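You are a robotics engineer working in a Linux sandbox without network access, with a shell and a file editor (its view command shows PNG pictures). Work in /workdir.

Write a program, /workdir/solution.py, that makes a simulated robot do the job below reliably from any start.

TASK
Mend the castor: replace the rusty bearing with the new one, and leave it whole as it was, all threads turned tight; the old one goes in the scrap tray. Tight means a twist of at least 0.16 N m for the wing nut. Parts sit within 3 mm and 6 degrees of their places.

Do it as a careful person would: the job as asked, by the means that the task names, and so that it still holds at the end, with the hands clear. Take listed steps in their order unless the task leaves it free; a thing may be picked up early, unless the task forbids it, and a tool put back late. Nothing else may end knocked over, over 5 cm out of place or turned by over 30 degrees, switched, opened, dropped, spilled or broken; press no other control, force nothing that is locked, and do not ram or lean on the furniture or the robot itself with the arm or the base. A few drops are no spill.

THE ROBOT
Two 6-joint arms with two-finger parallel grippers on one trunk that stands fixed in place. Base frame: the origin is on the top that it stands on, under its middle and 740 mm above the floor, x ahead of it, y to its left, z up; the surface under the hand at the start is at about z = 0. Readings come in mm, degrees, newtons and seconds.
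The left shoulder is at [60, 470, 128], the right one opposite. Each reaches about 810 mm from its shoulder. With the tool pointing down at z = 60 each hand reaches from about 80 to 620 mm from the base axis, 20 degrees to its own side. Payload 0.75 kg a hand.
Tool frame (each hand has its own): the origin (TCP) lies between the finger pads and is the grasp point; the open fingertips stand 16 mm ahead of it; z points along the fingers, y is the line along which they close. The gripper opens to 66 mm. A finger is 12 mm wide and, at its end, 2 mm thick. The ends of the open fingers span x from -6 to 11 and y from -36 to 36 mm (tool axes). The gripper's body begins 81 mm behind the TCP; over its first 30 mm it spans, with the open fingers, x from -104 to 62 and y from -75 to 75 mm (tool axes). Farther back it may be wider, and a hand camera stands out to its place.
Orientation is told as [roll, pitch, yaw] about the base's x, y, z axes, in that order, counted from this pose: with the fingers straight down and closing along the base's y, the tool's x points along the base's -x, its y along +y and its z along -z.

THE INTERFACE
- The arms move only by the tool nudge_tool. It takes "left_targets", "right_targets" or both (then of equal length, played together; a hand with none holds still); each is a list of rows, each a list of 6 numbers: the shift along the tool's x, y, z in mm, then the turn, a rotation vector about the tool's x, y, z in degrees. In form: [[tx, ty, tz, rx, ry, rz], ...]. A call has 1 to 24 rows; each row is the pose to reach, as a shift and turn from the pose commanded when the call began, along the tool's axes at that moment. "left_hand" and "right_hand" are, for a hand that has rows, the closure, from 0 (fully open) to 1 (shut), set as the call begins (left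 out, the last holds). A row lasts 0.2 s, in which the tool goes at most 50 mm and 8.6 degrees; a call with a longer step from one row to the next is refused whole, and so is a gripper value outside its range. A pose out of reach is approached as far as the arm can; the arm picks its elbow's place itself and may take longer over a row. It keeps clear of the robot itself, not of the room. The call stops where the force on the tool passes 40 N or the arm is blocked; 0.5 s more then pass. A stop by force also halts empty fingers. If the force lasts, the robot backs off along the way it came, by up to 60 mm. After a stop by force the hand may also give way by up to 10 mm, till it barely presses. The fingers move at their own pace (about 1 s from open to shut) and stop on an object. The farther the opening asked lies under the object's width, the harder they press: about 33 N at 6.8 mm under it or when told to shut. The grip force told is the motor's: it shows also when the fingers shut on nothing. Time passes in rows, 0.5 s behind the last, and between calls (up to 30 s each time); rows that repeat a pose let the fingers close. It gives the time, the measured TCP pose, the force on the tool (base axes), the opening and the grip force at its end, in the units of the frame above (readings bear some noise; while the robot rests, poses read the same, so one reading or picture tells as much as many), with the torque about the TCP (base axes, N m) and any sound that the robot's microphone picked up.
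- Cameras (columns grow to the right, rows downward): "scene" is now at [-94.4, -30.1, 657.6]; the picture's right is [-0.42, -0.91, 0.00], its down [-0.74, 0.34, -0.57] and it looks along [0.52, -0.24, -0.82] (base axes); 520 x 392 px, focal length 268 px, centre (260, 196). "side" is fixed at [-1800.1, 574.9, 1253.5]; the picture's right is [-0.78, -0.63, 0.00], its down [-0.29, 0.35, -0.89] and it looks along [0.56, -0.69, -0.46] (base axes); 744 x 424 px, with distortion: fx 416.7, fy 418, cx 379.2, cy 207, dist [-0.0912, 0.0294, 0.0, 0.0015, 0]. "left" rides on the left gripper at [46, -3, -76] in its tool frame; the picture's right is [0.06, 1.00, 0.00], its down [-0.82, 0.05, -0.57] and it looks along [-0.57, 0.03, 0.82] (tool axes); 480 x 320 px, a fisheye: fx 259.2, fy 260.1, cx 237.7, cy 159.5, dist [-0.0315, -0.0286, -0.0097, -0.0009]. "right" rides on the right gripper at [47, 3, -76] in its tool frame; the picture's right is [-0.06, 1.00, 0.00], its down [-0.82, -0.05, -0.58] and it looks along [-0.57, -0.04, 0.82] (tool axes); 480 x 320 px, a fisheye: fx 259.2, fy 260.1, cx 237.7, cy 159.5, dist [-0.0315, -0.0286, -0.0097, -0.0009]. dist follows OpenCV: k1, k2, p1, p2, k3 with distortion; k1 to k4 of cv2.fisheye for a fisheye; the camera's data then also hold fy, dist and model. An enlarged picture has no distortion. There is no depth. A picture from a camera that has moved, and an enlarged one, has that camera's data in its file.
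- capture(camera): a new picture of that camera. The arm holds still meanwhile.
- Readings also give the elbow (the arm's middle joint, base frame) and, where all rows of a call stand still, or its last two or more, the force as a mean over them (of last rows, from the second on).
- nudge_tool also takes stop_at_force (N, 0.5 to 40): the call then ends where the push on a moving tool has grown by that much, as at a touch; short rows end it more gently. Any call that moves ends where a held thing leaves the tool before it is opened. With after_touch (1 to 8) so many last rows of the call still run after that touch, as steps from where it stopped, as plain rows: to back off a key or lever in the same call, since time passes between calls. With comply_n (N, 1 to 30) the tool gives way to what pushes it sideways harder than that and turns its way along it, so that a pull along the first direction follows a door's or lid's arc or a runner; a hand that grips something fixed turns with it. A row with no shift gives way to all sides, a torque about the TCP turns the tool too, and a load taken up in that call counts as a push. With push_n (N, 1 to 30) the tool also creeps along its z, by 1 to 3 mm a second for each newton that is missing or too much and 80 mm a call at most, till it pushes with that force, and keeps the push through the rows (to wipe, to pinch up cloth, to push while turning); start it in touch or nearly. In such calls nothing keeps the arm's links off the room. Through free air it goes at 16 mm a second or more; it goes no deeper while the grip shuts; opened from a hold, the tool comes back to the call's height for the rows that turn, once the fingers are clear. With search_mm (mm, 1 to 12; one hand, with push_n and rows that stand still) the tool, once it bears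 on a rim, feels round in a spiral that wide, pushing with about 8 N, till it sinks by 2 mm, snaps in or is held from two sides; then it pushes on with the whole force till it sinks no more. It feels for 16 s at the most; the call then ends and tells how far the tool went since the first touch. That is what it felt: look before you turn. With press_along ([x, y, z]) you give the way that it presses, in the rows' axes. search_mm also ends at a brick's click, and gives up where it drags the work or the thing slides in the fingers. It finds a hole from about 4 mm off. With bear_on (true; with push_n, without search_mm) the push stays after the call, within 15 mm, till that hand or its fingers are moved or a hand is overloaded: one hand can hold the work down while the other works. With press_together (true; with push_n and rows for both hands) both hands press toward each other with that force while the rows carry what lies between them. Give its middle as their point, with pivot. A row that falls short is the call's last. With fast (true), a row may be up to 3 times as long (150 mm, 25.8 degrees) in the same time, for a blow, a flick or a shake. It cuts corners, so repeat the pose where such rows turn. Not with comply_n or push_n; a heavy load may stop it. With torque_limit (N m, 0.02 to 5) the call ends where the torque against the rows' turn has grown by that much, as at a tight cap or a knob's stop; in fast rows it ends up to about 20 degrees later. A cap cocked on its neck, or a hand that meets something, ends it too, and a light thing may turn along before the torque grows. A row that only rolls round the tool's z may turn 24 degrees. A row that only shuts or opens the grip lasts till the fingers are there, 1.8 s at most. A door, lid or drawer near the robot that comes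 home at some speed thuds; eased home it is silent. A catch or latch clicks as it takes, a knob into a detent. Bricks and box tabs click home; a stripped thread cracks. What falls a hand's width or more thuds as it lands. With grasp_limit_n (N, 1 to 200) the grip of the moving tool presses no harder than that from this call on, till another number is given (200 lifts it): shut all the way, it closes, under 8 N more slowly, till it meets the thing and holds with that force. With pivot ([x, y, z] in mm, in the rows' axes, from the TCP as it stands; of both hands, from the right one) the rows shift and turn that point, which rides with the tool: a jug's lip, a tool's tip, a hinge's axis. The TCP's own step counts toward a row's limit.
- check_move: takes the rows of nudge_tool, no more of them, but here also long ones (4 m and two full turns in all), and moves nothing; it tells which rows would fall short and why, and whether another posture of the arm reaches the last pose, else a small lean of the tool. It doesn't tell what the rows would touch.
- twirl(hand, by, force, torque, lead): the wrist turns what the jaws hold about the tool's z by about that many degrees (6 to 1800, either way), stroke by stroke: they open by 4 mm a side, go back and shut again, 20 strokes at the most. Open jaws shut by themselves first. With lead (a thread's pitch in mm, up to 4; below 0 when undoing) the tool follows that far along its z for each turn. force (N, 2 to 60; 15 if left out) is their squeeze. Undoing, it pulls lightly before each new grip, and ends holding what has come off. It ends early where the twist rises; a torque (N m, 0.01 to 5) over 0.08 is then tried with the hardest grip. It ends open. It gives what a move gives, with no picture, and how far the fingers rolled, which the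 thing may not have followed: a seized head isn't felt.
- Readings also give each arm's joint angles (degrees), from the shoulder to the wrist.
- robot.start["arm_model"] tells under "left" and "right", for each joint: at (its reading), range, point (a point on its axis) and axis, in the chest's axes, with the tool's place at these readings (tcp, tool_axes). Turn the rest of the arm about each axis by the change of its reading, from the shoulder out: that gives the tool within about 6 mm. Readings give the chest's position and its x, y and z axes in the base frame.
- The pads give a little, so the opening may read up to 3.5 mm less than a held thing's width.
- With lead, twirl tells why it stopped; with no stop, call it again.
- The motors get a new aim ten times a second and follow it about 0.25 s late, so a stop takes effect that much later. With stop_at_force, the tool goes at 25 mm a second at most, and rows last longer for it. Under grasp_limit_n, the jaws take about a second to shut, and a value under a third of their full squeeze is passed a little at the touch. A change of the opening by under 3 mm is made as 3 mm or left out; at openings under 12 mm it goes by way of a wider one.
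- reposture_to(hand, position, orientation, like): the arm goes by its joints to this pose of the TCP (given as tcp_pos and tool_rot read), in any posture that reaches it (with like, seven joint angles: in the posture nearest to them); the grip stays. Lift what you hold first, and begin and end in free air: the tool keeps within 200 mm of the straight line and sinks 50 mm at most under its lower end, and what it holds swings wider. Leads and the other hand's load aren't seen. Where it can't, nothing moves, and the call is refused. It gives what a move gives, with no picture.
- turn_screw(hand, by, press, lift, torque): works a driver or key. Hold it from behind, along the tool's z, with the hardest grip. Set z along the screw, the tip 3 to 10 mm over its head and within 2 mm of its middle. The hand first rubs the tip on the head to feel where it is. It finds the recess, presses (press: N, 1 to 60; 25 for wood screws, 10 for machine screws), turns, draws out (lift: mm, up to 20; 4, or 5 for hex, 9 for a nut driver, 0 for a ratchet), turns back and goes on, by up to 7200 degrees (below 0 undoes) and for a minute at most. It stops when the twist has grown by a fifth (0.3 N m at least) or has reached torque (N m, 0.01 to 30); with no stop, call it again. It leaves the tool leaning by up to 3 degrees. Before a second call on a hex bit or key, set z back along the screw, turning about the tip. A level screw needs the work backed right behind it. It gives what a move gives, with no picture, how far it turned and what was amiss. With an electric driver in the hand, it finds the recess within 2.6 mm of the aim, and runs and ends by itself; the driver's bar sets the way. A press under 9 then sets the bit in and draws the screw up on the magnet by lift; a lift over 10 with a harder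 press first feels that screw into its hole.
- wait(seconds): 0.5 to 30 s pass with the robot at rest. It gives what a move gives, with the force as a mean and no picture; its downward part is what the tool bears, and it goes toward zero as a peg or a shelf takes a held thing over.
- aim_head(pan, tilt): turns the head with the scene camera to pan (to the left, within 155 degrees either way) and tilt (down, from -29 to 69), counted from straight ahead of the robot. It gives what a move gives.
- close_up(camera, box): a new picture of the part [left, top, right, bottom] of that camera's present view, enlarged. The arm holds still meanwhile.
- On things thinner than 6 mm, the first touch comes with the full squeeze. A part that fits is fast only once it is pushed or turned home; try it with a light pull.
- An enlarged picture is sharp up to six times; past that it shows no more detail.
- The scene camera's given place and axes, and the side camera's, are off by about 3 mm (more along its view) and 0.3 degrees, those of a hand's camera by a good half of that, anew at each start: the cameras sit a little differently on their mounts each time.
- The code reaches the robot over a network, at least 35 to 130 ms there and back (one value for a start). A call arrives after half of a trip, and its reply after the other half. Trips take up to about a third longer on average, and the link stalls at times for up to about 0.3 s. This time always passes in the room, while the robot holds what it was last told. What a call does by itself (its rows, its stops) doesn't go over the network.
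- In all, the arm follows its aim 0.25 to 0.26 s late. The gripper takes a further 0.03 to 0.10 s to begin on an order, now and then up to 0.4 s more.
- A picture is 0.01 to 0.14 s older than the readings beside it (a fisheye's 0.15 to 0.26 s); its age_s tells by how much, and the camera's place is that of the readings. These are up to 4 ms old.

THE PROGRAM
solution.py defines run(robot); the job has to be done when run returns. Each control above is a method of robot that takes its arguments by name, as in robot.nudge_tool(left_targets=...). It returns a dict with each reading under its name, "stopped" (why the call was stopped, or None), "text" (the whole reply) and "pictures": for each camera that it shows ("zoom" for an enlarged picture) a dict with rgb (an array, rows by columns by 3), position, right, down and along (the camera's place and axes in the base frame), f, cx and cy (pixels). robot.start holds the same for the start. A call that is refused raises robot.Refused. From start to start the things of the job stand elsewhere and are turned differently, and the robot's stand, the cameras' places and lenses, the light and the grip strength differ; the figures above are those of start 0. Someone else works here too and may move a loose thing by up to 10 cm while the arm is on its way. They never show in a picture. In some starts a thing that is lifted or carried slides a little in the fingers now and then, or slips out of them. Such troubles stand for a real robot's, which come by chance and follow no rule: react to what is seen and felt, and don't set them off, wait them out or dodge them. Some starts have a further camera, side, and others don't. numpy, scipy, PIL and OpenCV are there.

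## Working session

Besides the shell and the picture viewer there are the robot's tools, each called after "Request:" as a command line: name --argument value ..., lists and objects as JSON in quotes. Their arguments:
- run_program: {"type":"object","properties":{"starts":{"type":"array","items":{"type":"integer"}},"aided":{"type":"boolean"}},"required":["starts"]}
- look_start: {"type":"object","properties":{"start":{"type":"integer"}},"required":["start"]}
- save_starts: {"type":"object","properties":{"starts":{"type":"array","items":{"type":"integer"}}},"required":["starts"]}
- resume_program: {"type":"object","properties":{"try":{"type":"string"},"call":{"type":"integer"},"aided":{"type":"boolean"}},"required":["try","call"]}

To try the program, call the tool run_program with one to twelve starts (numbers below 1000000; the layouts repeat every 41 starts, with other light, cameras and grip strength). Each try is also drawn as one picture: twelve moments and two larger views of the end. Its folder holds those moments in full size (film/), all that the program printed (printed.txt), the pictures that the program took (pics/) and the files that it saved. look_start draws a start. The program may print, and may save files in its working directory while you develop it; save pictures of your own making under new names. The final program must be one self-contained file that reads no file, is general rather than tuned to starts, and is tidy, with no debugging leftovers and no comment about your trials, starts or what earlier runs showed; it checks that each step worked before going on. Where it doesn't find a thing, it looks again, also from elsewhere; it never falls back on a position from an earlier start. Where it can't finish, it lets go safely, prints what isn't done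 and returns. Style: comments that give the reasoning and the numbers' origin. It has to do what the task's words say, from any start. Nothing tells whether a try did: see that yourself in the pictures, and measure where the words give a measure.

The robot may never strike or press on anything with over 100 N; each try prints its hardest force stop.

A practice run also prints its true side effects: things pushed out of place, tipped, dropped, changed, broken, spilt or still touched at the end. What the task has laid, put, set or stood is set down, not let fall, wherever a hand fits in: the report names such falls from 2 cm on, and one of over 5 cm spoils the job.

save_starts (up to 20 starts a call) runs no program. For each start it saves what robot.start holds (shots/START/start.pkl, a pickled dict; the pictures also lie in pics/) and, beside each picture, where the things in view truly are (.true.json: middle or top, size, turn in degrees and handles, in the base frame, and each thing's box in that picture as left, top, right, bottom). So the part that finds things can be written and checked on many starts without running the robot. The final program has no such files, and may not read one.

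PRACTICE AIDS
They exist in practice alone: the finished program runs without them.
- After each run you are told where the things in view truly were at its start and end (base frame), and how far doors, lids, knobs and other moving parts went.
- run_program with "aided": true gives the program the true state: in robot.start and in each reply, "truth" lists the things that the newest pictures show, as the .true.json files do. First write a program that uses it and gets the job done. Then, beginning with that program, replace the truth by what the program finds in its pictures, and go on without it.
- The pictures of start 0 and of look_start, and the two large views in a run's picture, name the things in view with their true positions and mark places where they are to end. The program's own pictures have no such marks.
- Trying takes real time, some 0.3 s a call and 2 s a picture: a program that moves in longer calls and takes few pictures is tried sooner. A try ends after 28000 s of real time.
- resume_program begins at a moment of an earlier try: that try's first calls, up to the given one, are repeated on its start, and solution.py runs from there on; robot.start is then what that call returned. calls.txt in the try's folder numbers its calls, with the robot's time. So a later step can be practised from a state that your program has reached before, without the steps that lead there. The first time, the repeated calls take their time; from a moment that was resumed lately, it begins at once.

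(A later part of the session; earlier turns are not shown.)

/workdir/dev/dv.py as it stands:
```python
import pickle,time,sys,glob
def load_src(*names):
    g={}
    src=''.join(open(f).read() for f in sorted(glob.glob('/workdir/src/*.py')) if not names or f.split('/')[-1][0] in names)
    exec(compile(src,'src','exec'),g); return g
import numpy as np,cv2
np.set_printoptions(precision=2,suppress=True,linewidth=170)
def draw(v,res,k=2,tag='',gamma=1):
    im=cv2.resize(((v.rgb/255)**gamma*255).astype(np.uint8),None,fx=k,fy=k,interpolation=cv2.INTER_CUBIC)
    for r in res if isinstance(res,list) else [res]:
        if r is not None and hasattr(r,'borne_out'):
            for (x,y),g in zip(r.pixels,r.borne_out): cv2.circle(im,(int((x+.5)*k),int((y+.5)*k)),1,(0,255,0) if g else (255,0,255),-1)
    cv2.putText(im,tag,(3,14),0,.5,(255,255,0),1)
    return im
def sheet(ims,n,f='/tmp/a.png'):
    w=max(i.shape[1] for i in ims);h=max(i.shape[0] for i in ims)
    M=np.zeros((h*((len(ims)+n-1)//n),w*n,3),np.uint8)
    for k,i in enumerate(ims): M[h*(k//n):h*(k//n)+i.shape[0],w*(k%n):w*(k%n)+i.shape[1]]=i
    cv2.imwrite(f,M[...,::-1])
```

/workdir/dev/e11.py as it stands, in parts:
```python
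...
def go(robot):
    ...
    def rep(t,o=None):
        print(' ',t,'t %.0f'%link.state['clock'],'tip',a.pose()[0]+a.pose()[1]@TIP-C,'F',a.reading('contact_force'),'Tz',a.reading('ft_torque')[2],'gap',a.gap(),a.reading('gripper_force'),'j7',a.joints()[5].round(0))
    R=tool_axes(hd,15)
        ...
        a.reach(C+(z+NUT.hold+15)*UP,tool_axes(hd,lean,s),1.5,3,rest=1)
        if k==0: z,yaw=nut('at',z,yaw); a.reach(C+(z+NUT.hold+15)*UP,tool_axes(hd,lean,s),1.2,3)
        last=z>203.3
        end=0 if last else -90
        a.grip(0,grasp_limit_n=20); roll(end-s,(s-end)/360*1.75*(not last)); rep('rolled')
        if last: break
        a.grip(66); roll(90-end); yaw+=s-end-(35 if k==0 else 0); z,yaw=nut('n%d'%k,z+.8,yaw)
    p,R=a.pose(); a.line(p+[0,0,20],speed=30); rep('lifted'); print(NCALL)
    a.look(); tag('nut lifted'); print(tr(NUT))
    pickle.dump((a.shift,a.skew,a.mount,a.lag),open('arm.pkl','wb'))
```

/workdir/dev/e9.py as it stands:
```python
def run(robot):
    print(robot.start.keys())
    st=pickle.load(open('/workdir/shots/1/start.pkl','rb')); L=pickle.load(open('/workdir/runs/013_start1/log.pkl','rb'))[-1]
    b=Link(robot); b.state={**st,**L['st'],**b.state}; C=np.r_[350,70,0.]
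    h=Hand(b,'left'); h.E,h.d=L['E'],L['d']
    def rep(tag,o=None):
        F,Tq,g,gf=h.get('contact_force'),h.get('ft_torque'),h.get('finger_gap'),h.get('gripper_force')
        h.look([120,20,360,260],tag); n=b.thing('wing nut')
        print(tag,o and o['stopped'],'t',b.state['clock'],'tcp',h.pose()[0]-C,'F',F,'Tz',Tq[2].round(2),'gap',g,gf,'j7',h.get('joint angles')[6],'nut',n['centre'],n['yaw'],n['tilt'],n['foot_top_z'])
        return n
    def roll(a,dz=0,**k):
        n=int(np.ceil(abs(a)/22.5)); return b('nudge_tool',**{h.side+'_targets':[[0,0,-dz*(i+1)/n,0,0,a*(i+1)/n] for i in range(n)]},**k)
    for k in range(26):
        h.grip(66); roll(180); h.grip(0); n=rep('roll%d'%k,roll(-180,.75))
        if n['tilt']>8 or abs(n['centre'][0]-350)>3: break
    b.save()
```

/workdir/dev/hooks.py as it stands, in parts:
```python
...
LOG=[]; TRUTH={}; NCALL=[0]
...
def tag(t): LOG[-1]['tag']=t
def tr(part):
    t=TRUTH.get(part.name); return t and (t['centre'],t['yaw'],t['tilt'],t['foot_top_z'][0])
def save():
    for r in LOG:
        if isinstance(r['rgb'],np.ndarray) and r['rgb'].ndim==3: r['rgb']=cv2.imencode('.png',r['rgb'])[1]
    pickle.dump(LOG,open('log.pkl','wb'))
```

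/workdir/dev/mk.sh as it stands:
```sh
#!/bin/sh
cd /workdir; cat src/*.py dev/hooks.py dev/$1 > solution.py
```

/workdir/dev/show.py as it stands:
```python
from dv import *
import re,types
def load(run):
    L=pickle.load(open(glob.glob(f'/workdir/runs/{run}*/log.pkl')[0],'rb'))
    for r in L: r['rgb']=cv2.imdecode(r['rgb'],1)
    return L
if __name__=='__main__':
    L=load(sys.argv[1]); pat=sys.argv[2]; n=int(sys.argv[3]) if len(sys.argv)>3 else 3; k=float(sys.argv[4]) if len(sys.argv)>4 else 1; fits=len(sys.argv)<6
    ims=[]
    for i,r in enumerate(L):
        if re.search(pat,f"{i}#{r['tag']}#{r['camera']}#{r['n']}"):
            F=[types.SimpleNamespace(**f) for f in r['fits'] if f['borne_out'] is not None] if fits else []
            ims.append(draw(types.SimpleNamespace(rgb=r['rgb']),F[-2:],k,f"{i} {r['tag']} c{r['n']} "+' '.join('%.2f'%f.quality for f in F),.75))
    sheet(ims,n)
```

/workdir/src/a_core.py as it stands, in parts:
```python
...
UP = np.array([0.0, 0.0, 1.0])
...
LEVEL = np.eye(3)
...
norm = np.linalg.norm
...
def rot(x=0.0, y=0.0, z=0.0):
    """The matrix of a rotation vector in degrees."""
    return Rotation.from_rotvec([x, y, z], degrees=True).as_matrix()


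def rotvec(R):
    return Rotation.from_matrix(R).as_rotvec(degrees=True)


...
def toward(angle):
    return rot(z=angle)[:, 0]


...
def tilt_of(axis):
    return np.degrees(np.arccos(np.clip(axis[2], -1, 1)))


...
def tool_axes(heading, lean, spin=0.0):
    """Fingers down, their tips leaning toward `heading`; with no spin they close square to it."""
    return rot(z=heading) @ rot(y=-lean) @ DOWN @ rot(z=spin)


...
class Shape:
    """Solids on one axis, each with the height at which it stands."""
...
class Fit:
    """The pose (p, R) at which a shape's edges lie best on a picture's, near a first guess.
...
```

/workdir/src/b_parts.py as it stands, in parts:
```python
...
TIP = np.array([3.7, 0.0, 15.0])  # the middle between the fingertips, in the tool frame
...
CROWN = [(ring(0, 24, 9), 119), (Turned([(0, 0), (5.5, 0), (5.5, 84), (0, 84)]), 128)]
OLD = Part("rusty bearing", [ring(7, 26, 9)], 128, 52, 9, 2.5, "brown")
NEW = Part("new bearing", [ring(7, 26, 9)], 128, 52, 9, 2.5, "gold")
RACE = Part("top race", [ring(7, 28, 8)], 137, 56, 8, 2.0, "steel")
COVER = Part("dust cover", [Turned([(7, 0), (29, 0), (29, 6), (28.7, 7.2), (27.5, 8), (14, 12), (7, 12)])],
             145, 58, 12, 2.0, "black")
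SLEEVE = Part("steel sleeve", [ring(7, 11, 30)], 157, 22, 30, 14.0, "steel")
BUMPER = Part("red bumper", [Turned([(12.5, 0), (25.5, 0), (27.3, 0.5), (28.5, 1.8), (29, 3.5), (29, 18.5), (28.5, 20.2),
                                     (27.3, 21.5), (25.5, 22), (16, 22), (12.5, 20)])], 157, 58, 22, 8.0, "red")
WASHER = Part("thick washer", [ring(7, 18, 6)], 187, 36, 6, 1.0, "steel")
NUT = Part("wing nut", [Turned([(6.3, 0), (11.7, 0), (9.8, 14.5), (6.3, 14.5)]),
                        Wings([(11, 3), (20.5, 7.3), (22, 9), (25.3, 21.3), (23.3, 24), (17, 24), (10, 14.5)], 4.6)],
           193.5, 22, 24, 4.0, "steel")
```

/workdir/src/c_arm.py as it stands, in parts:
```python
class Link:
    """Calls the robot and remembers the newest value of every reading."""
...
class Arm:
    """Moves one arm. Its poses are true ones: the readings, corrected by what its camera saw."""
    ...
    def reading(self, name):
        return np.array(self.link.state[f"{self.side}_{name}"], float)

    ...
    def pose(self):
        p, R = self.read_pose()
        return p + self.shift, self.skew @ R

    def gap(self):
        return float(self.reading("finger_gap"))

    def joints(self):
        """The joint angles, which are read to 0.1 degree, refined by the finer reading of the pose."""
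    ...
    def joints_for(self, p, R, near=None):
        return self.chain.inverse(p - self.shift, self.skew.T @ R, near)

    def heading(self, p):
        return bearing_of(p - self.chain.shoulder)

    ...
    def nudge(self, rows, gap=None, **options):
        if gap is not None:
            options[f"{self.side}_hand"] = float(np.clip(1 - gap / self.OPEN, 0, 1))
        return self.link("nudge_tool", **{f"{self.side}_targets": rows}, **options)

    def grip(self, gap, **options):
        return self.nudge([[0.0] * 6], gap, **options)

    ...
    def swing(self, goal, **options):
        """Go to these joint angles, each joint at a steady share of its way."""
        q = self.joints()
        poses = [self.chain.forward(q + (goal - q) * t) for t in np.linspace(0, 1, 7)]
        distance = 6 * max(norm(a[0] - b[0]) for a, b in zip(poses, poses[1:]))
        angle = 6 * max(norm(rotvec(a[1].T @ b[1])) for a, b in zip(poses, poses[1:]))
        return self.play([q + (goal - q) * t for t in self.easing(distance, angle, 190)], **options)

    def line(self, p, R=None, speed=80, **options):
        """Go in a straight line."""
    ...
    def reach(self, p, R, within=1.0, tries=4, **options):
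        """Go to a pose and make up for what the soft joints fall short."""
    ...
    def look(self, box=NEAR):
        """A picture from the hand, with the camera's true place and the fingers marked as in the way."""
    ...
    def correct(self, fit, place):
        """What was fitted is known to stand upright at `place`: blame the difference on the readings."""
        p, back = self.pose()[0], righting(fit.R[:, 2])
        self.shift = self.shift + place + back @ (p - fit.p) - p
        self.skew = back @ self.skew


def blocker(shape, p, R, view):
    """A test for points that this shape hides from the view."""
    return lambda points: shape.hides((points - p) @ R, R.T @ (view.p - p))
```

```bash
cd /workdir; cat runs/016_start1/printed.txt | cut -c1-200
```

```text
cal True [-0.6 -0.2  3.8]
first 0.7737003058103975 [-8.7 -4.5  1.2] [-3.3 -0.6  0. ]
lean 0
  nut above q 0.86 0.67 z 193.3 yaw 91 ([350.0, 70.0, 206.0], -90.0, 0, 194.0) [-1.4 -0.8  0.8  0.1  0.1]
  nut at q 0.87 0.69 z 193.3 yaw 91 ([350.0, 70.0, 206.0], -90.0, 0, 194.0) [-0.7  0.3  1.3  0.3 -0.1]
  rolled t 24 tip [ -0.7   1.1 197.3] F [-8.1  9.7  0.4] Tz -0.15 gap 22.3 18.6 j7 89.0
  nut n0 q 0.82 0.71 z 194.2 yaw 174 ([350.0, 70.0, 206.0], -5.0, 0, 194.0) [-0.6  0.3  0.4  0.3 -0.4]
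  rolled t 36 tip [ -1.6   0.1 198.7] F [-0.8  3.2  2.7] Tz -0.18 gap 22.3 19.6 j7 88.0
  nut n1 q 0.84 0.75 z 195.2 yaw 38 ([350.0, 70.0, 207.0], -142.0, 0, 195.0) [-0.3 -0.6 -0.2 -0.4  0.3]
  rolled t 49 tip [ -0.7   1.  201.2] F [0.  2.8 1. ] Tz -0.17 gap 22.3 19.1 j7 89.0
  nut n2 q 0.86 0.78 z 196.1 yaw -145 ([350.0, 70.0, 208.0], 35.0, 0, 196.0) [-0.7 -0.2  0.1 -0.1  0.2]
  rolled t 60 tip [  0.7   1.9 200.5] F [1.3 2.8 0.3] Tz -0.15 gap 22.3 19.4 j7 88.0
  nut n3 q 0.84 0.78 z 197.1 yaw 38 ([350.0, 70.0, 209.0], -141.0, 0, 197.0) [0.7 0.3 0.  0.  0. ]
  rolled t 72 tip [ -2.1   0.  200.8] F [ 2.1 -1.5  5.2] Tz -0.18 gap 22.3 19.0 j7 89.0
  nut n4 q 0.88 0.68 z 198.0 yaw -145 ([350.0, 70.0, 210.0], 36.0, 0, 198.0) [ 0.1 -0.5 -0.3 -0.1 -0. ]
  rolled t 83 tip [ -1.4   1.  202.3] F [-5.3 11.  -0.3] Tz -0.16 gap 22.3 19.2 j7 88.0
  nut n5 q 0.86 0.77 z 199.0 yaw 37 ([350.0, 70.0, 211.0], -143.0, 0, 199.0) [ 0.2 -0.1 -0.  -0.1 -0.4]
  rolled t 96 tip [ -0.7   1.3 203.6] F [-7.  11.4  0. ] Tz -0.16 gap 22.3 19.0 j7 88.0
  nut n6 q 0.90 0.73 z 199.7 yaw -145 ([350.0, 70.0, 212.0], 35.0, 0, 200.0) [ 0.3  0.1  0.1  0.  -0. ]
  rolled t 109 tip [ -1.3   1.3 202.3] F [-0.5  2.4  0.3] Tz -0.14 gap 22.3 20.1 j7 88.0
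  nut n7 q 0.83 0.73 z 200.6 yaw 36 ([350.0, 70.0, 212.0], -144.0, 0, 200.0) [-1.   0.7  0.1  0.2  0.1]
  rolled t 123 tip [ -0.7  -0.1 207.1] F [-8.8 14.9 -6.3] Tz -0.13 gap 22.3 19.1 j7 88.0
  nut n8 q 0.89 0.71 z 201.6 yaw -145 ([350.0, 70.0, 213.0], 36.0, 0, 201.0) [ 0.4 -0.5 -0.1 -0.1  0.1]
  rolled t 136 tip [ -1.3   0.4 205.8] F [-6.3 11.  -1.2] Tz -0.14 gap 22.3 19.7 j7 88.0
  nut n9 q 0.89 0.74 z 202.5 yaw 36 ([350.0, 70.0, 214.0], -143.0, 0, 202.0) [-0.2 -0.5 -0.7 -0.   0.2]
  rolled t 149 tip [ -0.6   1.4 206.4] F [-1.1  4.6 -1.1] Tz -0.16 gap 22.3 19.1 j7 88.0
  nut n10 q 0.87 0.76 z 203.3 yaw -144 ([350.0, 70.0, 215.0], 37.0, 0, 203.0) [-0.2  0.6  0.8  0.  -0. ]
  rolled t 161 tip [  0.4   2.8 207. ] F [-6.  11.  -2.4] Tz -0.19 gap 22.0 18.3 j7 -1.0
  lifted t 163 tip [  0.5   1.9 208.1] F [-12.6  18.5 -14.3] Tz 0.02 gap 22.0 18.0 j7 -1.0
[100]
([350.0, 70.0, 216.0], 127.0, 0, 204.0)
```

```bash
cd /workdir/dev; tail -12 ../runs/016_start1/calls.txt | cut -c1-150; cat > ex.py <<'E'
def run(robot):
    try: go(robot)
    except Exception: traceback.print_exc(file=sys.stdout)
    save()
class X:
    def __init__(s,robot,ck=None):
        s.link=Link(robot); st=pickle.load(open('/workdir/shots/1/start.pkl','rb')); s.link.state={**st,**s.link.state}
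        s.C=np.r_[350,70,0.]; s.a=Arm(s.link,'left'); s.hd=s.a.heading(s.C); s.u=toward(s.hd)
        s.stack=[OLD,RACE,COVER,SLEEVE,BUMPER,WASHER]; s.lying={}; s.inhand=None
        if ck:
            d=pickle.load(open(glob.glob('/workdir/runs/%s*/ck.pkl'%ck[0])[0],'rb'))[ck[1]]
            s.a.shift,s.a.skew,s.a.mount,s.a.lag=d['arm']; P={p.name:p for p in (OLD,NEW,RACE,COVER,SLEEVE,BUMPER,WASHER,NUT)}
            s.stack=[P[n] for n in d['stack']]; s.lying={P[n]:x for n,x in d['lying'].items()}; NCALL[0]=d['n']; s.site=d['site']; s.inhand=d.get('inhand')
        s.ck={}
    def mark(s,name):
        a=s.a; s.ck[name]=dict(arm=(a.shift,a.skew,a.mount,a.lag),stack=[p.name for p in s.stack],lying={p.name:x for p,x in s.lying.items()},n=NCALL[0],site=s.site,inhand=s.inhand)
        pickle.dump(s.ck,open('ck.pkl','wb')); print('== mark',name,NCALL[0])
    def shape(s): return Shape(CROWN+[(x,p.seat) for p in s.stack for x in p.solids])
    def tip(s): p,R=s.a.pose(); return p+R@TIP
    def rep(s,t,o=None,ref=None):
        a=s.a; print(' ',t,'tip',s.tip()-(s.C if ref is None else ref),'F',a.reading('contact_force'),'gap',a.gap(),a.reading('gripper_force'))
    def sight(s,t,play=2.5,turn=1.,view=None):
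        a=s.a; v=view or a.look(); tag(t)
        f=Fit(v,s.shape(),s.C,LEVEL,play,[turn,turn,0],[0,0,160]); a.correct(f,s.C); s.site=(a.shift,a.skew)
        LOG[-1]['err']=(a.joints(),a.shift,a.skew)
        print('  sight',t,'q %.2f'%f.quality,f.moved[:5],'shift',a.shift,rotvec(a.skew)); return v
    def held(s,part,v,t):
        p,R=s.a.pose(); hp,hR=s.inhand
        f=Fit(v,part.shape,p+R@hp,R@hR,2,[3,3,3*(part is NUT)],[0,0,part.hold+3]); s.inhand=(R.T@(f.p-p),R.T@f.R)
        print('  held',t,'q %.2f'%f.quality,f.moved,'tilt %.1f'%tilt_of(f.R[:,2]),'foot',f.p,tr(part))
        v.blockers.append(blocker(part.shape,f.p,f.R,v)); return f
    def roll(s,angle,dz=0,**k):
        n=int(np.ceil(abs(angle)/22.5)); return s.a.nudge([[0,0,-dz*(i+1)/n,0,0,angle*(i+1)/n] for i in range(n)],**k)
    def gate(s,R=None,z=245):
        a=s.a; R=tool_axes(s.hd,15) if R is None else R
        if norm((s.tip()-s.C)[:2])>100:
            a.shift,a.skew=s.site; a.swing(a.joints_for(s.C+(z+15)*UP-90*s.u-R@TIP,R))
        a.line(s.C+z*UP-R@TIP,R,rest=2,speed=110); return R
    def park(s,part,xy):
        a=s.a; P=np.r_[xy,0.]; R=tool_axes(a.heading(P),15)@s.extra
        a.swing(a.joints_for(s.C+260*UP-100*s.u-R@TIP,tool_axes(s.hd,15)))
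        hp,hR=s.inhand
        a.swing(a.joints_for(P+70*UP-R@hp,R),rest=1); v=a.look(); tag('over '+part.name); s.held(part,v,'over')
        a.line(P+14*UP-R@hp,R); s.rep('low',ref=P)
        o=a.nudge([[0.]*6]*10,push_n=3,press_along=(R.T@-UP).tolist()); s.rep('pressed',ref=P); print('    ',o['text'][:200].replace('\n',' '))
        v=a.look(); tag('down '+part.name); s.held(part,v,'down')
        a.grip(66); s.rep('open',ref=P); a.line(s.a.pose()[0]+50*UP-35*toward(a.heading(P)),rest=1)
        v=a.look(); tag('left '+part.name); print('   ',tr(part)); T=np.r_[TRUTH[part.name]['centre'][:2],0]
        f=Fit(v,part.shape,P,rot(z=TRUTH[part.name]['yaw']),4,[2,2,0]); a.correct(f,T); LOG[-1]['err']=(a.joints(),a.shift,a.skew)
        print('  lying q %.2f'%f.quality,f.moved[:5],'shift',a.shift,rotvec(a.skew)); s.lying[part]=T
    def take_off(s,part):
        a=s.a; R=s.gate(); s.sight('gate '+part.name,4,1.5)
        G=s.C+(part.seat+part.hold)*UP-R@TIP; up=part.height-part.hold+6
        a.reach(G+up*UP,R,1.5,2,rest=1); s.sight('above '+part.name); a.reach(G+up*UP,R,1.2,3); s.rep('above')
        a.reach(G,R,1.,4); s.rep('at'); a.grip(0,grasp_limit_n=15); s.rep('grip')
        p,Rn=a.pose(); s.inhand=(Rn.T@(s.C+part.seat*UP-p),Rn.T); s.stack.remove(part)
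        v=a.look(); tag('gripped '+part.name); s.held(part,v,'gripped')
        a.line(p+(238-part.seat)*UP,speed=50,rest=1); s.rep('lifted')
        v=a.look(); tag('lifted '+part.name); s.held(part,v,'lifted'); s.sight('lifted '+part.name,view=v)
import glob
E
cat ex.py > e12.py; cat >> e12.py <<'E'
def go(robot):
    s=X(robot); a=s.a; a.shift,a.skew,a.mount,a.lag=pickle.load(open('/workdir/runs/016_start1/arm.pkl','rb')); NCALL[0]=98; s.site=(a.shift,a.skew); C=s.C
    s.roll(-90); a.grip(66); s.roll(180); s.sight('x'); a.reach(C+223*UP,tool_axes(s.hd,0,90),1.2); a.grip(0); s.roll(-90); s.rep('rolled')
    p,R=a.pose(); s.inhand=(R.T@(C+204*UP-p),R.T@rot(z=s.hd))
    a.line(p+[0,0,20],speed=30,rest=1); s.rep('lifted'); v=a.look(); tag('nut lifted'); s.held(NUT,v,'lifted')
    s.extra=rot(y=0); R15=tool_axes(s.hd,15); s.extra=R15.T@R
    a.line(C+250*UP-30*s.u); s.park(NUT,(200,330)); s.extra=LEVEL; s.mark('nut')
    for part,xy in ((WASHER,(285,290)),(BUMPER,(370,300)),(SLEEVE,(455,310)),(COVER,(170,220)),(RACE,(470,215)),(OLD,(150,100))):
        print(part.name); s.take_off(part); s.park(part,xy); s.mark(part.name)
E
sh mk.sh e12.py
```

```text
90 146.4 s nudge_tool
91 148.6 s nudge_tool
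92 150.4 s nudge_tool
93 152.6 s nudge_tool
94 152.7 s close_up
95 154.4 s nudge_tool
96 155.8 s nudge_tool
97 157.3 s nudge_tool
98 159.7 s nudge_tool
99 161.2 s nudge_tool
100 162.8 s nudge_tool
101 162.9 s close_up
```

Request:
resume_program --try "016_start1" --call 99 --aided true

```text
start 1: the program ran to its end; ended at 409 s after 163 calls; force stops 1, the hardest at 40 N; side effects: none; picture: runs/017_start1/film.png
truly, at the start (base frame, mm): new bearing middle [126.0, -77.0, 5.0], turned 18.0 degrees; top race middle [350.0, 70.0, 141.0], turned -90.0 degrees; dust cover middle [350.0, 70.0, 151.0], turned -90.0 degrees; steel sleeve middle [350.0, 70.0, 172.0], turned -90.0 degrees; red bumper middle [350.0, 70.0, 168.0], turned -90.0 degrees; thick washer middle [350.0, 70.0, 190.0], turned -90.0 degrees; wing nut middle [350.0, 70.0, 206.0], turned -90.0 degrees; rusty bearing middle [350.0, 70.0, 133.0], turned -90.0 degrees; castor scrap top [330.0, -230.0, 4.0], turned -90.0 degrees; letter o tile middle [320.0, 515.0, 29.0], turned -90.0 degrees; rupee tile middle [235.0, 515.0, 29.0], turned -90.0 degrees; figure nine tile middle [320.0, 585.0, 29.0], turned -90.0 degrees; letter y tile middle [235.0, 585.0, 29.0], turned -90.0 degrees; figure one tile middle [405.0, 585.0, 29.0], turned -90.0 degrees; tile stand middle [320.0, 585.0, 8.0], turned -90.0 degrees; letter i tile middle [320.0, 655.0, 29.0], turned -90.0 degrees
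truly, at the end (base frame, mm): new bearing middle [126.0, -77.0, 5.0], turned 18.0 degrees; top race middle [475.0, 222.0, 4.0], turned -68.0 degrees; dust cover middle [170.0, 222.0, 6.0], turned -101.0 degrees; steel sleeve middle [460.0, 316.0, 15.0], turned -53.0 degrees; red bumper middle [376.0, 306.0, 11.0], turned -63.0 degrees; thick washer middle [288.0, 295.0, 3.0], turned -73.0 degrees; wing nut middle [197.0, 328.0, 12.0], turned -42.0 degrees; rusty bearing middle [350.0, 70.0, 133.0], turned -90.0 degrees; castor scrap top [330.0, -230.0, 4.0], turned -90.0 degrees; green pump head middle [277.0, -660.0, 14.0], turned -90.0 degrees; pump spring middle [410.0, -705.0, 34.0], turned -90.0 degrees; rupee tile middle [235.0, 515.0, 29.0], turned -90.0 degrees; scrap tray middle [330.0, -230.0, 14.0], turned -90.0 degrees; screw collar middle [290.0, -745.0, 14.0], turned -90.0 degrees; letter o tile middle [320.0, 515.0, 29.0], turned -90.0 degrees; draining block middle [410.0, -735.0, 20.0], turned -90.0 degrees
 366.9 left_tcp_pos: [475.8, 223.3, 15.7] left_tool_rot: [1.6, -14.7, -32.3] left_contact_force: [0.7, 0.7, 6.1] left_mean force: [1.25, -0.01, 5.2] left_ft_torque: [-0.07, 0.24, -0.1] left_fing
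  held down q 0.85 [-0.3  0.3  0.2 -0.1  0.1  0. ] tilt 1.3 foot [470.5 215.    1.1] ([475.0, 222.0, 6.0], -68.0, 1, 2.0)
  open tip [1.9 4.5 1.5] F [-3.2  3.5 -0.6] gap 66.0 0.1
    ([475.0, 222.0, 4.0], -68.0, 0, 0.0)
  lying q 0.86 [ 0.2  1.4 -3.6  0.8  1.1] shift [-2.5 -1.   3.7] [-2.4 -0.8  0. ]
== mark top race 235
rusty bearing
  sight gate rusty bearing q 0.74 [-0.3  0.1  0.1  0.8 -0.4] shift [-4.9 -6.2  0.9] [-2.4  0.7  0. ]
  sight above rusty bearing q 0.72 [ 1.  -2.1  0.4  0.7  0.4] shift [-5.9 -4.2  0.5] [-3.   0.4  0. ]
  above tip [  0.2  -1.6 143.6] F [-1.7  2.   0.2] gap 66.0 0.1
  at tip [ -0.8   0.8 128.6] F [-3.6  6.5 -2.1] gap 66.0 0.0
  grip tip [ -0.3   1.3 130.1] F [-2.9  6.5  0.5] gap 51.1 12.8
  held gripped q 0.76 [ 0.4  0.1  0.3 -0.   0.5  0. ] tilt 0.5 foot [350.3  70.1 128.3] ([350.0, 70.0, 133.0], -90.0, 0, 128.0)
   [251] stopped: stopped in row 7 (left hand): the held thing left the tool; the commanded pose is now the measured one
  lifted tip [ -1.8  -0.6 158.2] F [ 2.7 -5.1  1.8] gap 23.2 0.0
  held lifted q 0.16 [ 0.3  0.2 -1.2  1.   0.4 -0. ] tilt 1.3 foot [349.   68.5 155.2] ([350.0, 70.0, 133.0], -90.0, 0, 128.0)
  sight lifted rusty bearing q 0.58 [ 1.7 -0.8  0.2 -0.1 -0.2] shift [-7.5 -3.4  0.3] [-3.   0.5  0. ]
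   [253] stopped: stopped in row 4 (left hand): the force on the tool passed its limit at 40 N (the readings are from after the 
   [254] stopped: stopped in row 7 (left hand): the held thing left the tool; the commanded pose is now the measured one
  held over q 0.00 [ 0.  0.  0.  0.  0. -0.] tilt 1.1 foot [234.   67.9 104.4] ([350.0, 70.0, 133.0], -90.0, 0, 128.0)
  low tip [ 4.7 -0.2 15. ] F [ 1.8 -1.1  3.8] gap 0.0 0.1
  pressed tip [ 4.1 -0.1  2.2] F [ 0.3  3.1 14. ] gap 0.0 0.1
     clock: 404.7 left_tcp_pos: [161.4, 103.5, 17.3] left_tool_rot: [2.1, -12.1, -76.6] left_contact_force: [0.3, 3.1, 14.0] left_mean force: [1.18, -0.48, 6.44] left_ft_torque: [0.3, 0.14, 0.02] left_fing
  held down q 0.00 [ 0.1 -0.  -0.  -0.  -0.  -0. ] tilt 0.6 foot [154.7  98.7  -0.9] ([350.0, 70.0, 133.0], -90.0, 0, 128.0)
  open tip [5.7 0.2 3. ] F [-1.2  3.1  0.2] gap 66.0 0.0
    ([350.0, 70.0, 133.0], -90.0, 0, 128.0)
  lying q 0.00 [-0.1 -0.1  0.1 -0.   0. ] shift [192.6 -33.3   0.2] [-3.   0.5  0. ]
== mark rusty bearing 261
```

```bash
cd /workdir; grep -v "^     clock" runs/017_start1/printed.txt | cut -c1-150 | head -96
```

```text
  sight x q 0.66 [-0.  -0.4  0.3  0.1  0.1] shift [-5.4 -2.9 -1.5] [-3.5 -0.6  0. ]
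  rolled tip [ -0.    3.2 208.4] F [0.1 1.4 0.7] gap 22.0 18.2
  lifted tip [ -0.8   2.7 222.2] F [-10.9  14.   -8. ] gap 22.0 18.4
  held lifted q 0.73 [ 0.7  1.5  0.4  0.3 -1.4  3.4] tilt 1.2 foot [350.1  71.2 218.1] ([348.0, 71.0, 229.0], -52.0, 2, 217.0)
  held over q 0.80 [-0.5  0.5  0.6 -0.8 -1.1  0.1] tilt 3.5 foot [199.3 330.1  73.8] ([197.0, 327.0, 86.0], -41.0, 2, 72.0)
  low tip [-2.2  1.8 18.3] F [ 2.5 -0.3  4.6] gap 22.0 17.7
  pressed tip [-3.1  2.1  8.8] F [ 0.5 -0.7  3.2] gap 22.0 19.0
  held down q 0.71 [ 0.5 -0.1  0.1  0.2 -0.1  0.1] tilt 2.6 foot [198.1 331.    5.5] ([197.0, 329.0, 17.0], -41.0, 2, 5.0)
  open tip [-2.6  2.9  7.9] F [ 1.8 -1.6  1.7] gap 65.4 0.0
    ([197.0, 328.0, 12.0], -42.0, 0, 0.0)
  lying q 0.72 [-0.9  0.8 -0.7 -0.5 -0.6] shift [-6.8 -6.3 -0.4] [-3.1  0.   0. ]
== mark nut 117
thick washer
  sight gate thick washer q 0.84 [ 2.6 -0.2 -2.3 -0.7  0.1] shift [-8.3 -3.9  0.8] [-2.9 -0.7 -0. ]
  sight above thick washer q 0.84 [-1.2  0.7 -0.3  0.1 -0.3] shift [-6.8 -4.5  1.1] [-3.  -0.4  0. ]
  above tip [ -0.    0.4 199.6] F [-1.5  0.3 -3.2] gap 65.4 0.0
  at tip [ -0.5  -0.4 188.4] F [ 6.7 -8.3  2.2] gap 65.4 0.1
  grip tip [ -0.9   0.3 187.7] F [ 5.  -6.8  0.9] gap 33.8 12.3
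  held gripped q 0.71 [ 0.2 -1.3 -0.6 -0.4 -0.5  0. ] tilt 0.6 foot [350.3  68.7 186.4] ([350.0, 69.0, 190.0], -91.0, 0, 187.0)
  lifted tip [ -3.1   1.3 237.8] F [-8.  11.4 -7.5] gap 33.8 12.1
  held lifted q 0.79 [-0.5 -0.2 -0.2  0.2 -0.1  0. ] tilt 0.6 foot [347.6  69.5 236.3] ([347.0, 70.0, 240.0], -91.0, 0, 237.0)
  sight lifted thick washer q 0.83 [ 0.5  0.3 -0.   0.  -0. ] shift [-7.2 -4.8  1.1] [-3.  -0.3  0. ]
  held over q 0.82 [-0.1  0.3  0.  -0.   0.2  0. ] tilt 1.4 foot [285.1 289.   70.1] ([288.0, 291.0, 74.0], -74.0, 2, 71.0)
  low tip [-2.   2.6 13.6] F [ 1.2 -1.4  4.3] gap 33.8 12.8
  pressed tip [-2.2  3.1  2. ] F [-1.2  0.1  6.4] gap 33.8 12.5
  held down q 0.63 [-0.7  0.5  0.6 -0.4 -1.1 -0. ] tilt 1.6 foot [283.2 292.3   1.1] ([288.0, 295.0, 4.0], -73.0, 2, 1.0)
  open tip [-0.7  4.1  2.4] F [ 3.2 -0.6  0.7] gap 65.7 0.0
    ([288.0, 295.0, 3.0], -73.0, 0, 0.0)
  lying q 0.80 [-0.4  2.9 -1.6 -0.2  0.6] shift [-4.5 -2.9  2.5] [-2.8 -0.9 -0. ]
== mark thick washer 139
red bumper
  sight gate red bumper q 0.83 [ 0.  -0.  -0.2 -0.4  0. ] shift [-7.3 -5.3  1.3] [-2.6 -0.4  0. ]
  sight above red bumper q 0.81 [-0.6 -0.8  0.4 -0.1 -0.4] shift [-6.5 -4.6  0.9] [-2.6 -0.   0. ]
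  above tip [ -1.1  -0.6 185.9] F [ 6.2 -9.8  2.7] gap 65.7 0.1
  at tip [ -0.    0.4 165.2] F [  8.4 -10.3   3. ] gap 65.7 0.0
  grip tip [ -0.4   0.3 165.2] F [ 5.5 -7.2  1. ] gap 57.0 12.5
  held gripped q 0.69 [-0.6  0.  -0.1  1.1  0.8  0. ] tilt 1.4 foot [349.2  70.2 156.9] ([349.0, 70.0, 168.0], -90.0, 0, 157.0)
  lifted tip [ -1.3   0.2 245.3] F [-8.3 11.8 -7.9] gap 57.0 12.6
  held lifted q 0.77 [-0.1  0.1  0.  -0.6 -0.3  0. ] tilt 1.0 foot [348.3  70.2 237. ] ([348.0, 70.0, 248.0], -91.0, 0, 237.0)
  sight lifted red bumper q 0.85 [-0.3  1.8  1.3 -0.5  0.1] shift [-6.4 -7.3 -0.4] [-2.1 -0.1  0. ]
  held over q 0.77 [-0.3 -0.1 -0.2  0.1  0.   0. ] tilt 0.6 foot [371.3 297.1  73.3] ([376.0, 302.0, 87.0], -64.0, 2, 74.0)
  low tip [ 1.2  0.2 22.2] F [ 2.1 -0.1  3.3] gap 57.0 12.2
  pressed tip [1.1 0.1 6.9] F [2.2 0.1 5.4] gap 57.0 12.4
  held down q 0.80 [-0.   0.3  0.2  0.4  0.  -0. ] tilt 0.9 foot [370.5 300.1  -1.3] ([376.0, 306.0, 12.0], -63.0, 1, 0.0)
  open tip [ 1.1 -0.   6.8] F [ 0.5 -1.   0.5] gap 66.0 0.0
    ([376.0, 306.0, 11.0], -63.0, 0, 0.0)
  lying q 0.84 [ 0.1  0.8 -4.   0.5  1.1] shift [-2.  -1.4  2.9] [-2.6 -1.2 -0. ]
== mark red bumper 163
steel sleeve
  sight gate steel sleeve q 0.80 [-0.2 -0.1 -0.1  0.3  0. ] shift [-6.3 -6.7 -0.3] [-2.3 -0.2  0. ]
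  sight above steel sleeve q 0.83 [-0.2 -0.7 -0.3  0.  -0.1] shift [-6. -6.  0.] [-2.4 -0.1  0. ]
  above tip [  0.4  -0.5 193.9] F [ 6.2 -7.1  0.4] gap 66.0 0.1
  at tip [ -0.3  -1.2 171. ] F [ 5.  -7.4  0.5] gap 66.0 0.1
  grip tip [  0.4  -1.2 172.7] F [ 6.2 -7.1  0.9] gap 21.1 12.5
  held gripped q 0.69 [ 0.3 -1.6 -0.8  0.6 -0.8 -0. ] tilt 1.0 foot [350.5  68.6 156.2] ([350.0, 70.0, 172.0], -90.0, 0, 157.0)
  lifted tip [ -0.8   0.6 250. ] F [-8.8 10.7 -7.2] gap 20.8 15.7
  held lifted q 0.82 [ 0.2 -0.9 -0.5 -0.8 -0.7 -0. ] tilt 1.2 foot [349.7  69.3 233. ] ([348.0, 71.0, 249.0], -88.0, 0, 234.0)
  sight lifted steel sleeve q 0.76 [-0.2  0.9  0.3 -0.1 -0.5] shift [-4.9 -7.1 -0.3] [-2.3  0.4  0. ]
  held over q 0.84 [-0.2  0.2  0.3  0.2  0.1  0. ] tilt 0.7 foot [453.1 308.4  67. ] ([457.0, 314.0, 84.0], -55.0, 1, 69.0)
  low tip [-0.5 -0.3 29.4] F [ 1.1 -0.9  2.2] gap 20.8 15.3
  pressed tip [ 0.9 -0.5 14.5] F [-1.4  0.4 10. ] gap 20.8 15.7
  held down q 0.84 [ 0.  -0.1 -0.4  0.1  2.1  0. ] tilt 1.4 foot [456.1 308.8  -2.6] ([460.0, 316.0, 15.0], -54.0, 0, 0.0)
  open tip [-1.1  0.6 10. ] F [ 0.6 -0.6  3.4] gap 65.7 0.0
    ([460.0, 316.0, 15.0], -53.0, 0, 0.0)
  lying q 0.84 [-2.1  0.7 -2.6  0.1  2.5] shift [-1.2 -1.6  0.8] [-2.5 -2.1 -0. ]
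== mark steel sleeve 187
dust cover
  sight gate dust cover q 0.73 [-0.3 -0.   0.4  0.1 -0.2] shift [-4.4 -6.8 -0.6] [-2.5  0.5  0. ]
  sight above dust cover q 0.72 [ 1.  -1.6 -0.6 -0.1 -0.2] shift [-5.3 -5.2 -0. ] [-2.3  0.7  0. ]
  above tip [  0.1   1.1 162.8] F [-3.2  4.4  0.5] gap 65.7 0.1
  at tip [ -0.5   0.9 146. ] F [-2.7  5.  -4.3] gap 65.7 0.0
  grip tip [  0.8  -0.1 148.2] F [-1.3  1.3 -0.6] gap 57.0 16.1
  held gripped q 0.66 [ 0.1 -0.2 -0.   0.   0.5  0. ] tilt 0.5 foot [350.1  69.8 145. ] ([350.0, 71.0, 151.0], -90.0, 0, 145.0)
  lifted tip [  0.5  -0.6 235.6] F [-8.1 11.7 -7.7] gap 57.0 15.5
  held lifted q 0.79 [ 0.2  0.2 -0.   0.7  0.4 -0. ] tilt 2.2 foot [350.   69.6 232.3] ([349.0, 70.0, 238.0], -91.0, 2, 231.0)
  sight lifted dust cover q 0.68 [ 0.4  1.3 -1.6 -0.1  0. ] shift [-5.8 -6.6  1.6] [-2.2  0.7  0. ]
  held over q 0.78 [-0.3 -0.5  0.2 -0.  -0.   0. ] tilt 0.9 foot [170.2 219.6  70.3] ([169.0, 222.0, 75.0], -101.0, 1, 68.0)
  low tip [ 0.3 -0.3 15.1] F [2.2 0.1 3.3] gap 57.0 16.1
  pressed tip [ 0.2 -0.6  5.3] F [1.6 0.2 8.7] gap 57.0 16.0
  held down q 0.78 [ 0.4  0.  -0.1 -1.4 -0.7 -0. ] tilt 0.6 foot [169.9 219.1   2. ] ([170.0, 222.0, 6.0], -101.0, 0, 0.0)
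  open tip [-0.2  0.3  3.5] F [ 0.7 -0.5  3.9] gap 66.0 0.0
    ([170.0, 222.0, 6.0], -101.0, 0, 0.0)
  lying q 0.85 [1.1 0.5 1.1 0.  0.2] shift [-7.2 -5.1  0.4] [-2.2  0.5  0. ]
== mark dust cover 211
top race
  sight gate top race q 0.74 [-0.8  0.1 -1.8 -1.  -0.4] shift [-4.3 -8.3  3.3] [-1.2  1.1  0. ]
  sight above top race q 0.71 [ 1.6 -3.5  1.4  0.7  0.3] shift [-6.  -4.8  1.9] [-1.9  0.8  0. ]
  above tip [ -0.2   0.5 151.2] F [ 2.2 -4.1 -2. ] gap 66.0 0.1
  at tip [  0.6   0.4 137.6] F [-1.2  3.3 -2.7] gap 66.0 0.1
  grip tip [ -0.3   1.  137.7] F [-4.4  6.4 -0.6] gap 55.2 13.0
  held gripped q 0.72 [ 0.3 -0.1  0.8  1.3  1.1  0. ] tilt 1.7 foot [350.2  70.1 137.8] ([350.0, 71.0, 141.0], -91.0, 0, 137.0)
  lifted tip [ -0.5   1.8 235.6] F [-8.  11.5 -8.9] gap 55.2 12.3
  held lifted q 0.83 [-0.4 -0.3  0.  -0.2 -0.1  0. ] tilt 1.9 foot [349.7  70.5 235.7] ([349.0, 71.0, 239.0], -92.0, 0, 235.0)
  sight lifted top race q 0.81 [-0.8  2.3  0.8 -0.3  0.4] shift [-5.9 -7.6  1. ] [-1.6  0.4  0. ]
  held over q 0.83 [-0.2  0.3 -0.5  0.2 -0.2 -0. ] tilt 1.6 foot [469.9 213.7  69.5] ([474.0, 220.0, 75.0], -68.0, 1, 70.0)
  low tip [-0.1  0.9 14.3] F [2.  0.  2.9] gap 55.2 12.6
```

```bash
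cd /workdir/dev; python show.py 017 '#(left [wtrsd][ihet]|left top|left dust|left red)' 3 1 nofit
```

```text
(no output)
```

View /tmp/a.png

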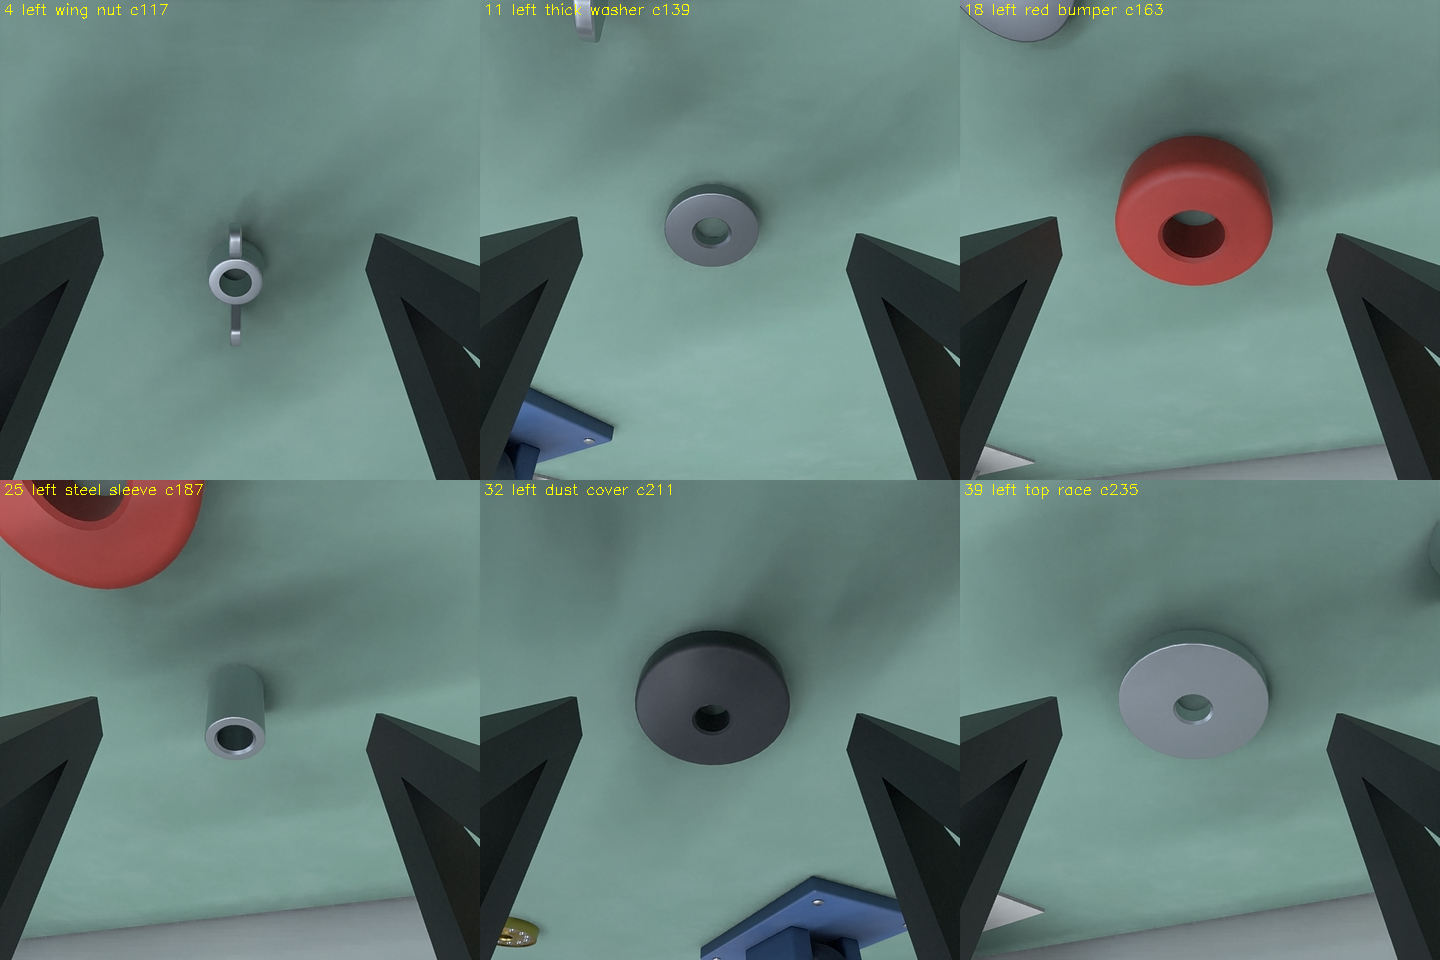

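```bash
cd /workdir; sed -n '234,254p' runs/017_start1/calls.txt | tr '\n' ';'; cd dev; cat ex.py > e13.py; cat >> e13.py <<'E'
def go(robot):
    s=X(robot,('017','top race')); a=s.a; C=s.C; NCALL[0]+=1; part=OLD
    R=s.gate(); s.sight('gate '+part.name,4,1.5)
    G=s.C+(part.seat+part.hold)*UP-R@TIP; up=part.height-part.hold+6
    a.reach(G+up*UP,R,1.5,2,rest=1); s.sight('above '+part.name); a.reach(G+up*UP,R,1.2,3); s.rep('above')
    a.reach(G,R,1.,4); s.rep('at'); a.grip(0,grasp_limit_n=40); s.rep('grip')
    p,Rn=a.pose(); s.inhand=(Rn.T@(s.C+part.seat*UP-p),Rn.T); s.stack.remove(part); s.mark('gripped')
    for k in range(12):
        d=(Rn.T@UP*4).tolist(); o=a.nudge([[x*t for x in d]+[0,0,0] for t in(.5,1,1,1)]); s.rep('pull%d'%k); a.look(); tag('pull%d'%k); print('    ',tr(OLD),o['text'][-80:].replace('\n',' '))
        if o['stopped'] or s.tip()[2]>145: break
E
sh mk.sh e13.py
```

```text
234 368.9 s nudge_tool;235 371.1 s nudge_tool;236 371.2 s close_up;237 374.6 s nudge_tool;238 377.2 s nudge_tool;239 377.3 s close_up;240 380.2 s nudge_tool;241 381.7 s nudge_tool;242 381.8 s close_up;243 383.2 s nudge_tool;244 384.4 s nudge_tool;245 385.6 s nudge_tool;246 386.8 s nudge_tool;247 388.0 s nudge_tool;248 389.2 s nudge_tool;249 390.5 s nudge_tool;250 392.3 s nudge_tool;251 392.4 s close_up;252 394.9 s nudge_tool;253 395.0 s close_up;254 396.4 s nudge_tool;
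```

Request:
resume_program --try "017_start1" --call 236 --aided true

```text
start 1: the program ran to its end; ended at 403 s after 30 calls; force stops 0; side effects: none; picture: runs/018_start1/film.png
truly, at the start (base frame, mm): new bearing middle [126.0, -77.0, 5.0], turned 18.0 degrees; top race middle [350.0, 70.0, 141.0], turned -90.0 degrees; dust cover middle [350.0, 70.0, 151.0], turned -90.0 degrees; steel sleeve middle [350.0, 70.0, 172.0], turned -90.0 degrees; red bumper middle [350.0, 70.0, 168.0], turned -90.0 degrees; thick washer middle [350.0, 70.0, 190.0], turned -90.0 degrees; wing nut middle [350.0, 70.0, 206.0], turned -90.0 degrees; rusty bearing middle [350.0, 70.0, 133.0], turned -90.0 degrees; castor scrap top [330.0, -230.0, 4.0], turned -90.0 degrees; letter o tile middle [320.0, 515.0, 29.0], turned -90.0 degrees; rupee tile middle [235.0, 515.0, 29.0], turned -90.0 degrees; figure nine tile middle [320.0, 585.0, 29.0], turned -90.0 degrees; letter y tile middle [235.0, 585.0, 29.0], turned -90.0 degrees; figure one tile middle [405.0, 585.0, 29.0], turned -90.0 degrees; tile stand middle [320.0, 585.0, 8.0], turned -90.0 degrees; letter i tile middle [320.0, 655.0, 29.0], turned -90.0 degrees
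truly, at the end (base frame, mm): new bearing middle [126.0, -77.0, 5.0], turned 18.0 degrees; top race middle [475.0, 222.0, 4.0], turned -68.0 degrees; dust cover middle [170.0, 222.0, 6.0], turned -101.0 degrees; steel sleeve middle [460.0, 316.0, 15.0], turned -53.0 degrees; red bumper middle [376.0, 306.0, 11.0], turned -63.0 degrees; thick washer middle [288.0, 295.0, 3.0], turned -73.0 degrees; wing nut middle [197.0, 328.0, 12.0], turned -42.0 degrees; rusty bearing middle [350.0, 70.0, 137.0], turned -99.0 degrees; castor scrap top [330.0, -230.0, 4.0], turned -90.0 degrees; scrap tray middle [330.0, -230.0, 14.0], turned -90.0 degrees; leaflet middle [551.0, -216.0, 133.0], turned -82.0 degrees; green pump head middle [277.0, -660.0, 14.0], turned -90.0 degrees; pump spring middle [410.0, -705.0, 34.0], turned -90.0 degrees; screw collar middle [290.0, -745.0, 14.0], turned -90.0 degrees; draining block middle [410.0, -735.0, 20.0], turned -90.0 degrees; pump plunger middle [410.0, -760.0, 41.0], turned -90.0 degrees
  sight gate rusty bearing q 0.78 [-0.3 -0.1 -0.1  0.7 -0.4] shift [-4.9 -6.1  1.1] [-2.3  0.8  0. ]
  sight above rusty bearing q 0.73 [ 0.7 -1.8  0.4  0.8  0.5] shift [-5.6 -4.4  0.7] [-3.1  0.3  0. ]
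  above tip [  0.3  -0.6 142.9] F [-7.1  8.8 -3.2] gap 66.0 0.0
  at tip [  0.4  -0.  130.4] F [-6.   9.9 -3.5] gap 66.0 0.0
  grip tip [  0.5   0.3 130.3] F [-2.7  4.6 -0.6] gap 50.8 33.0
== mark gripped 248
  pull0 tip [  0.5   0.3 130.4] F [-5.5  8.3 -8.6] gap 50.8 32.3
     ([350.0, 70.0, 133.0], -90.0, 0, 128.0) 0.0, -0.0001], [0.0, 1.0, 0.0], [0.0001, 0.0, 1.0]] head pan, tilt: [-3.9, 63.2]
  pull1 tip [  0.6   0.3 130.4] F [ -5.    7.9 -11.1] gap 50.8 33.1
     ([350.0, 70.0, 133.0], -90.0, 0, 128.0) 0.0, -0.0001], [0.0, 1.0, 0.0], [0.0001, 0.0, 1.0]] head pan, tilt: [-3.9, 63.2]
  pull2 tip [  0.5   0.4 130.5] F [ -4.5   7.6 -15.7] gap 50.8 32.8
     ([350.0, 70.0, 133.0], -90.0, 0, 128.0) 0.0, -0.0002], [0.0, 1.0, 0.0], [0.0002, 0.0, 1.0]] head pan, tilt: [-3.9, 63.2]
  pull3 tip [  0.3   1.1 131.2] F [ -5.8   8.5 -17.3] gap 50.8 33.0
     ([349.0, 71.0, 133.0], -90.0, 1, 128.0) 0.0, -0.0002], [0.0, 1.0, 0.0], [0.0002, 0.0, 1.0]] head pan, tilt: [-3.9, 63.2]
  pull4 tip [  0.2   1.3 131.4] F [ -5.8   7.8 -20.3] gap 50.8 33.2
     ([349.0, 71.0, 133.0], -90.0, 1, 129.0) 0.0, -0.0002], [0.0, 1.0, 0.0], [0.0002, 0.0, 1.0]] head pan, tilt: [-3.9, 63.2]
  pull5 tip [ -0.5   1.8 133.5] F [ -5.5   9.1 -21.6] gap 50.5 32.9
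     ([349.0, 71.0, 134.0], -92.0, 0, 129.0) 0.0, -0.0002], [0.0, 1.0, 0.0], [0.0002, 0.0, 1.0]] head pan, tilt: [-3.9, 63.2]
  pull6 tip [ -1.2   3.1 137.4] F [ -6.6  11.4 -20.3] gap 49.6 29.2
     ([350.0, 70.0, 135.0], -99.0, 2, 129.0) 0.0, -0.0002], [0.0, 1.0, 0.0], [0.0002, 0.0, 1.0]] head pan, tilt: [-3.9, 63.2]
  pull7 tip [ -1.3   3.1 140.1] F [ -8.1  12.  -21. ] gap 49.3 28.3
     ([350.0, 70.0, 136.0], -99.0, 8, 126.0) 0.0, -0.0002], [0.0, 1.0, 0.0], [0.0002, 0.0, 1.0]] head pan, tilt: [-3.9, 63.2]
   [265] stopped: stopped in row 4 (left hand): the held thing left the tool; the commanded pose is now the measured one
  pull8 tip [  2.   -1.  156.6] F [0.5 0.5 0.5] gap 11.5 33.2
     ([350.0, 70.0, 137.0], -99.0, 10, 127.0)  hand): the held thing left the tool; the commanded pose is now the measured one
```

```bash
cd /workdir/dev; python show.py 018 '#(gate|above|pull[0578])' 3 1 nofit
```

```text
(no output)
```

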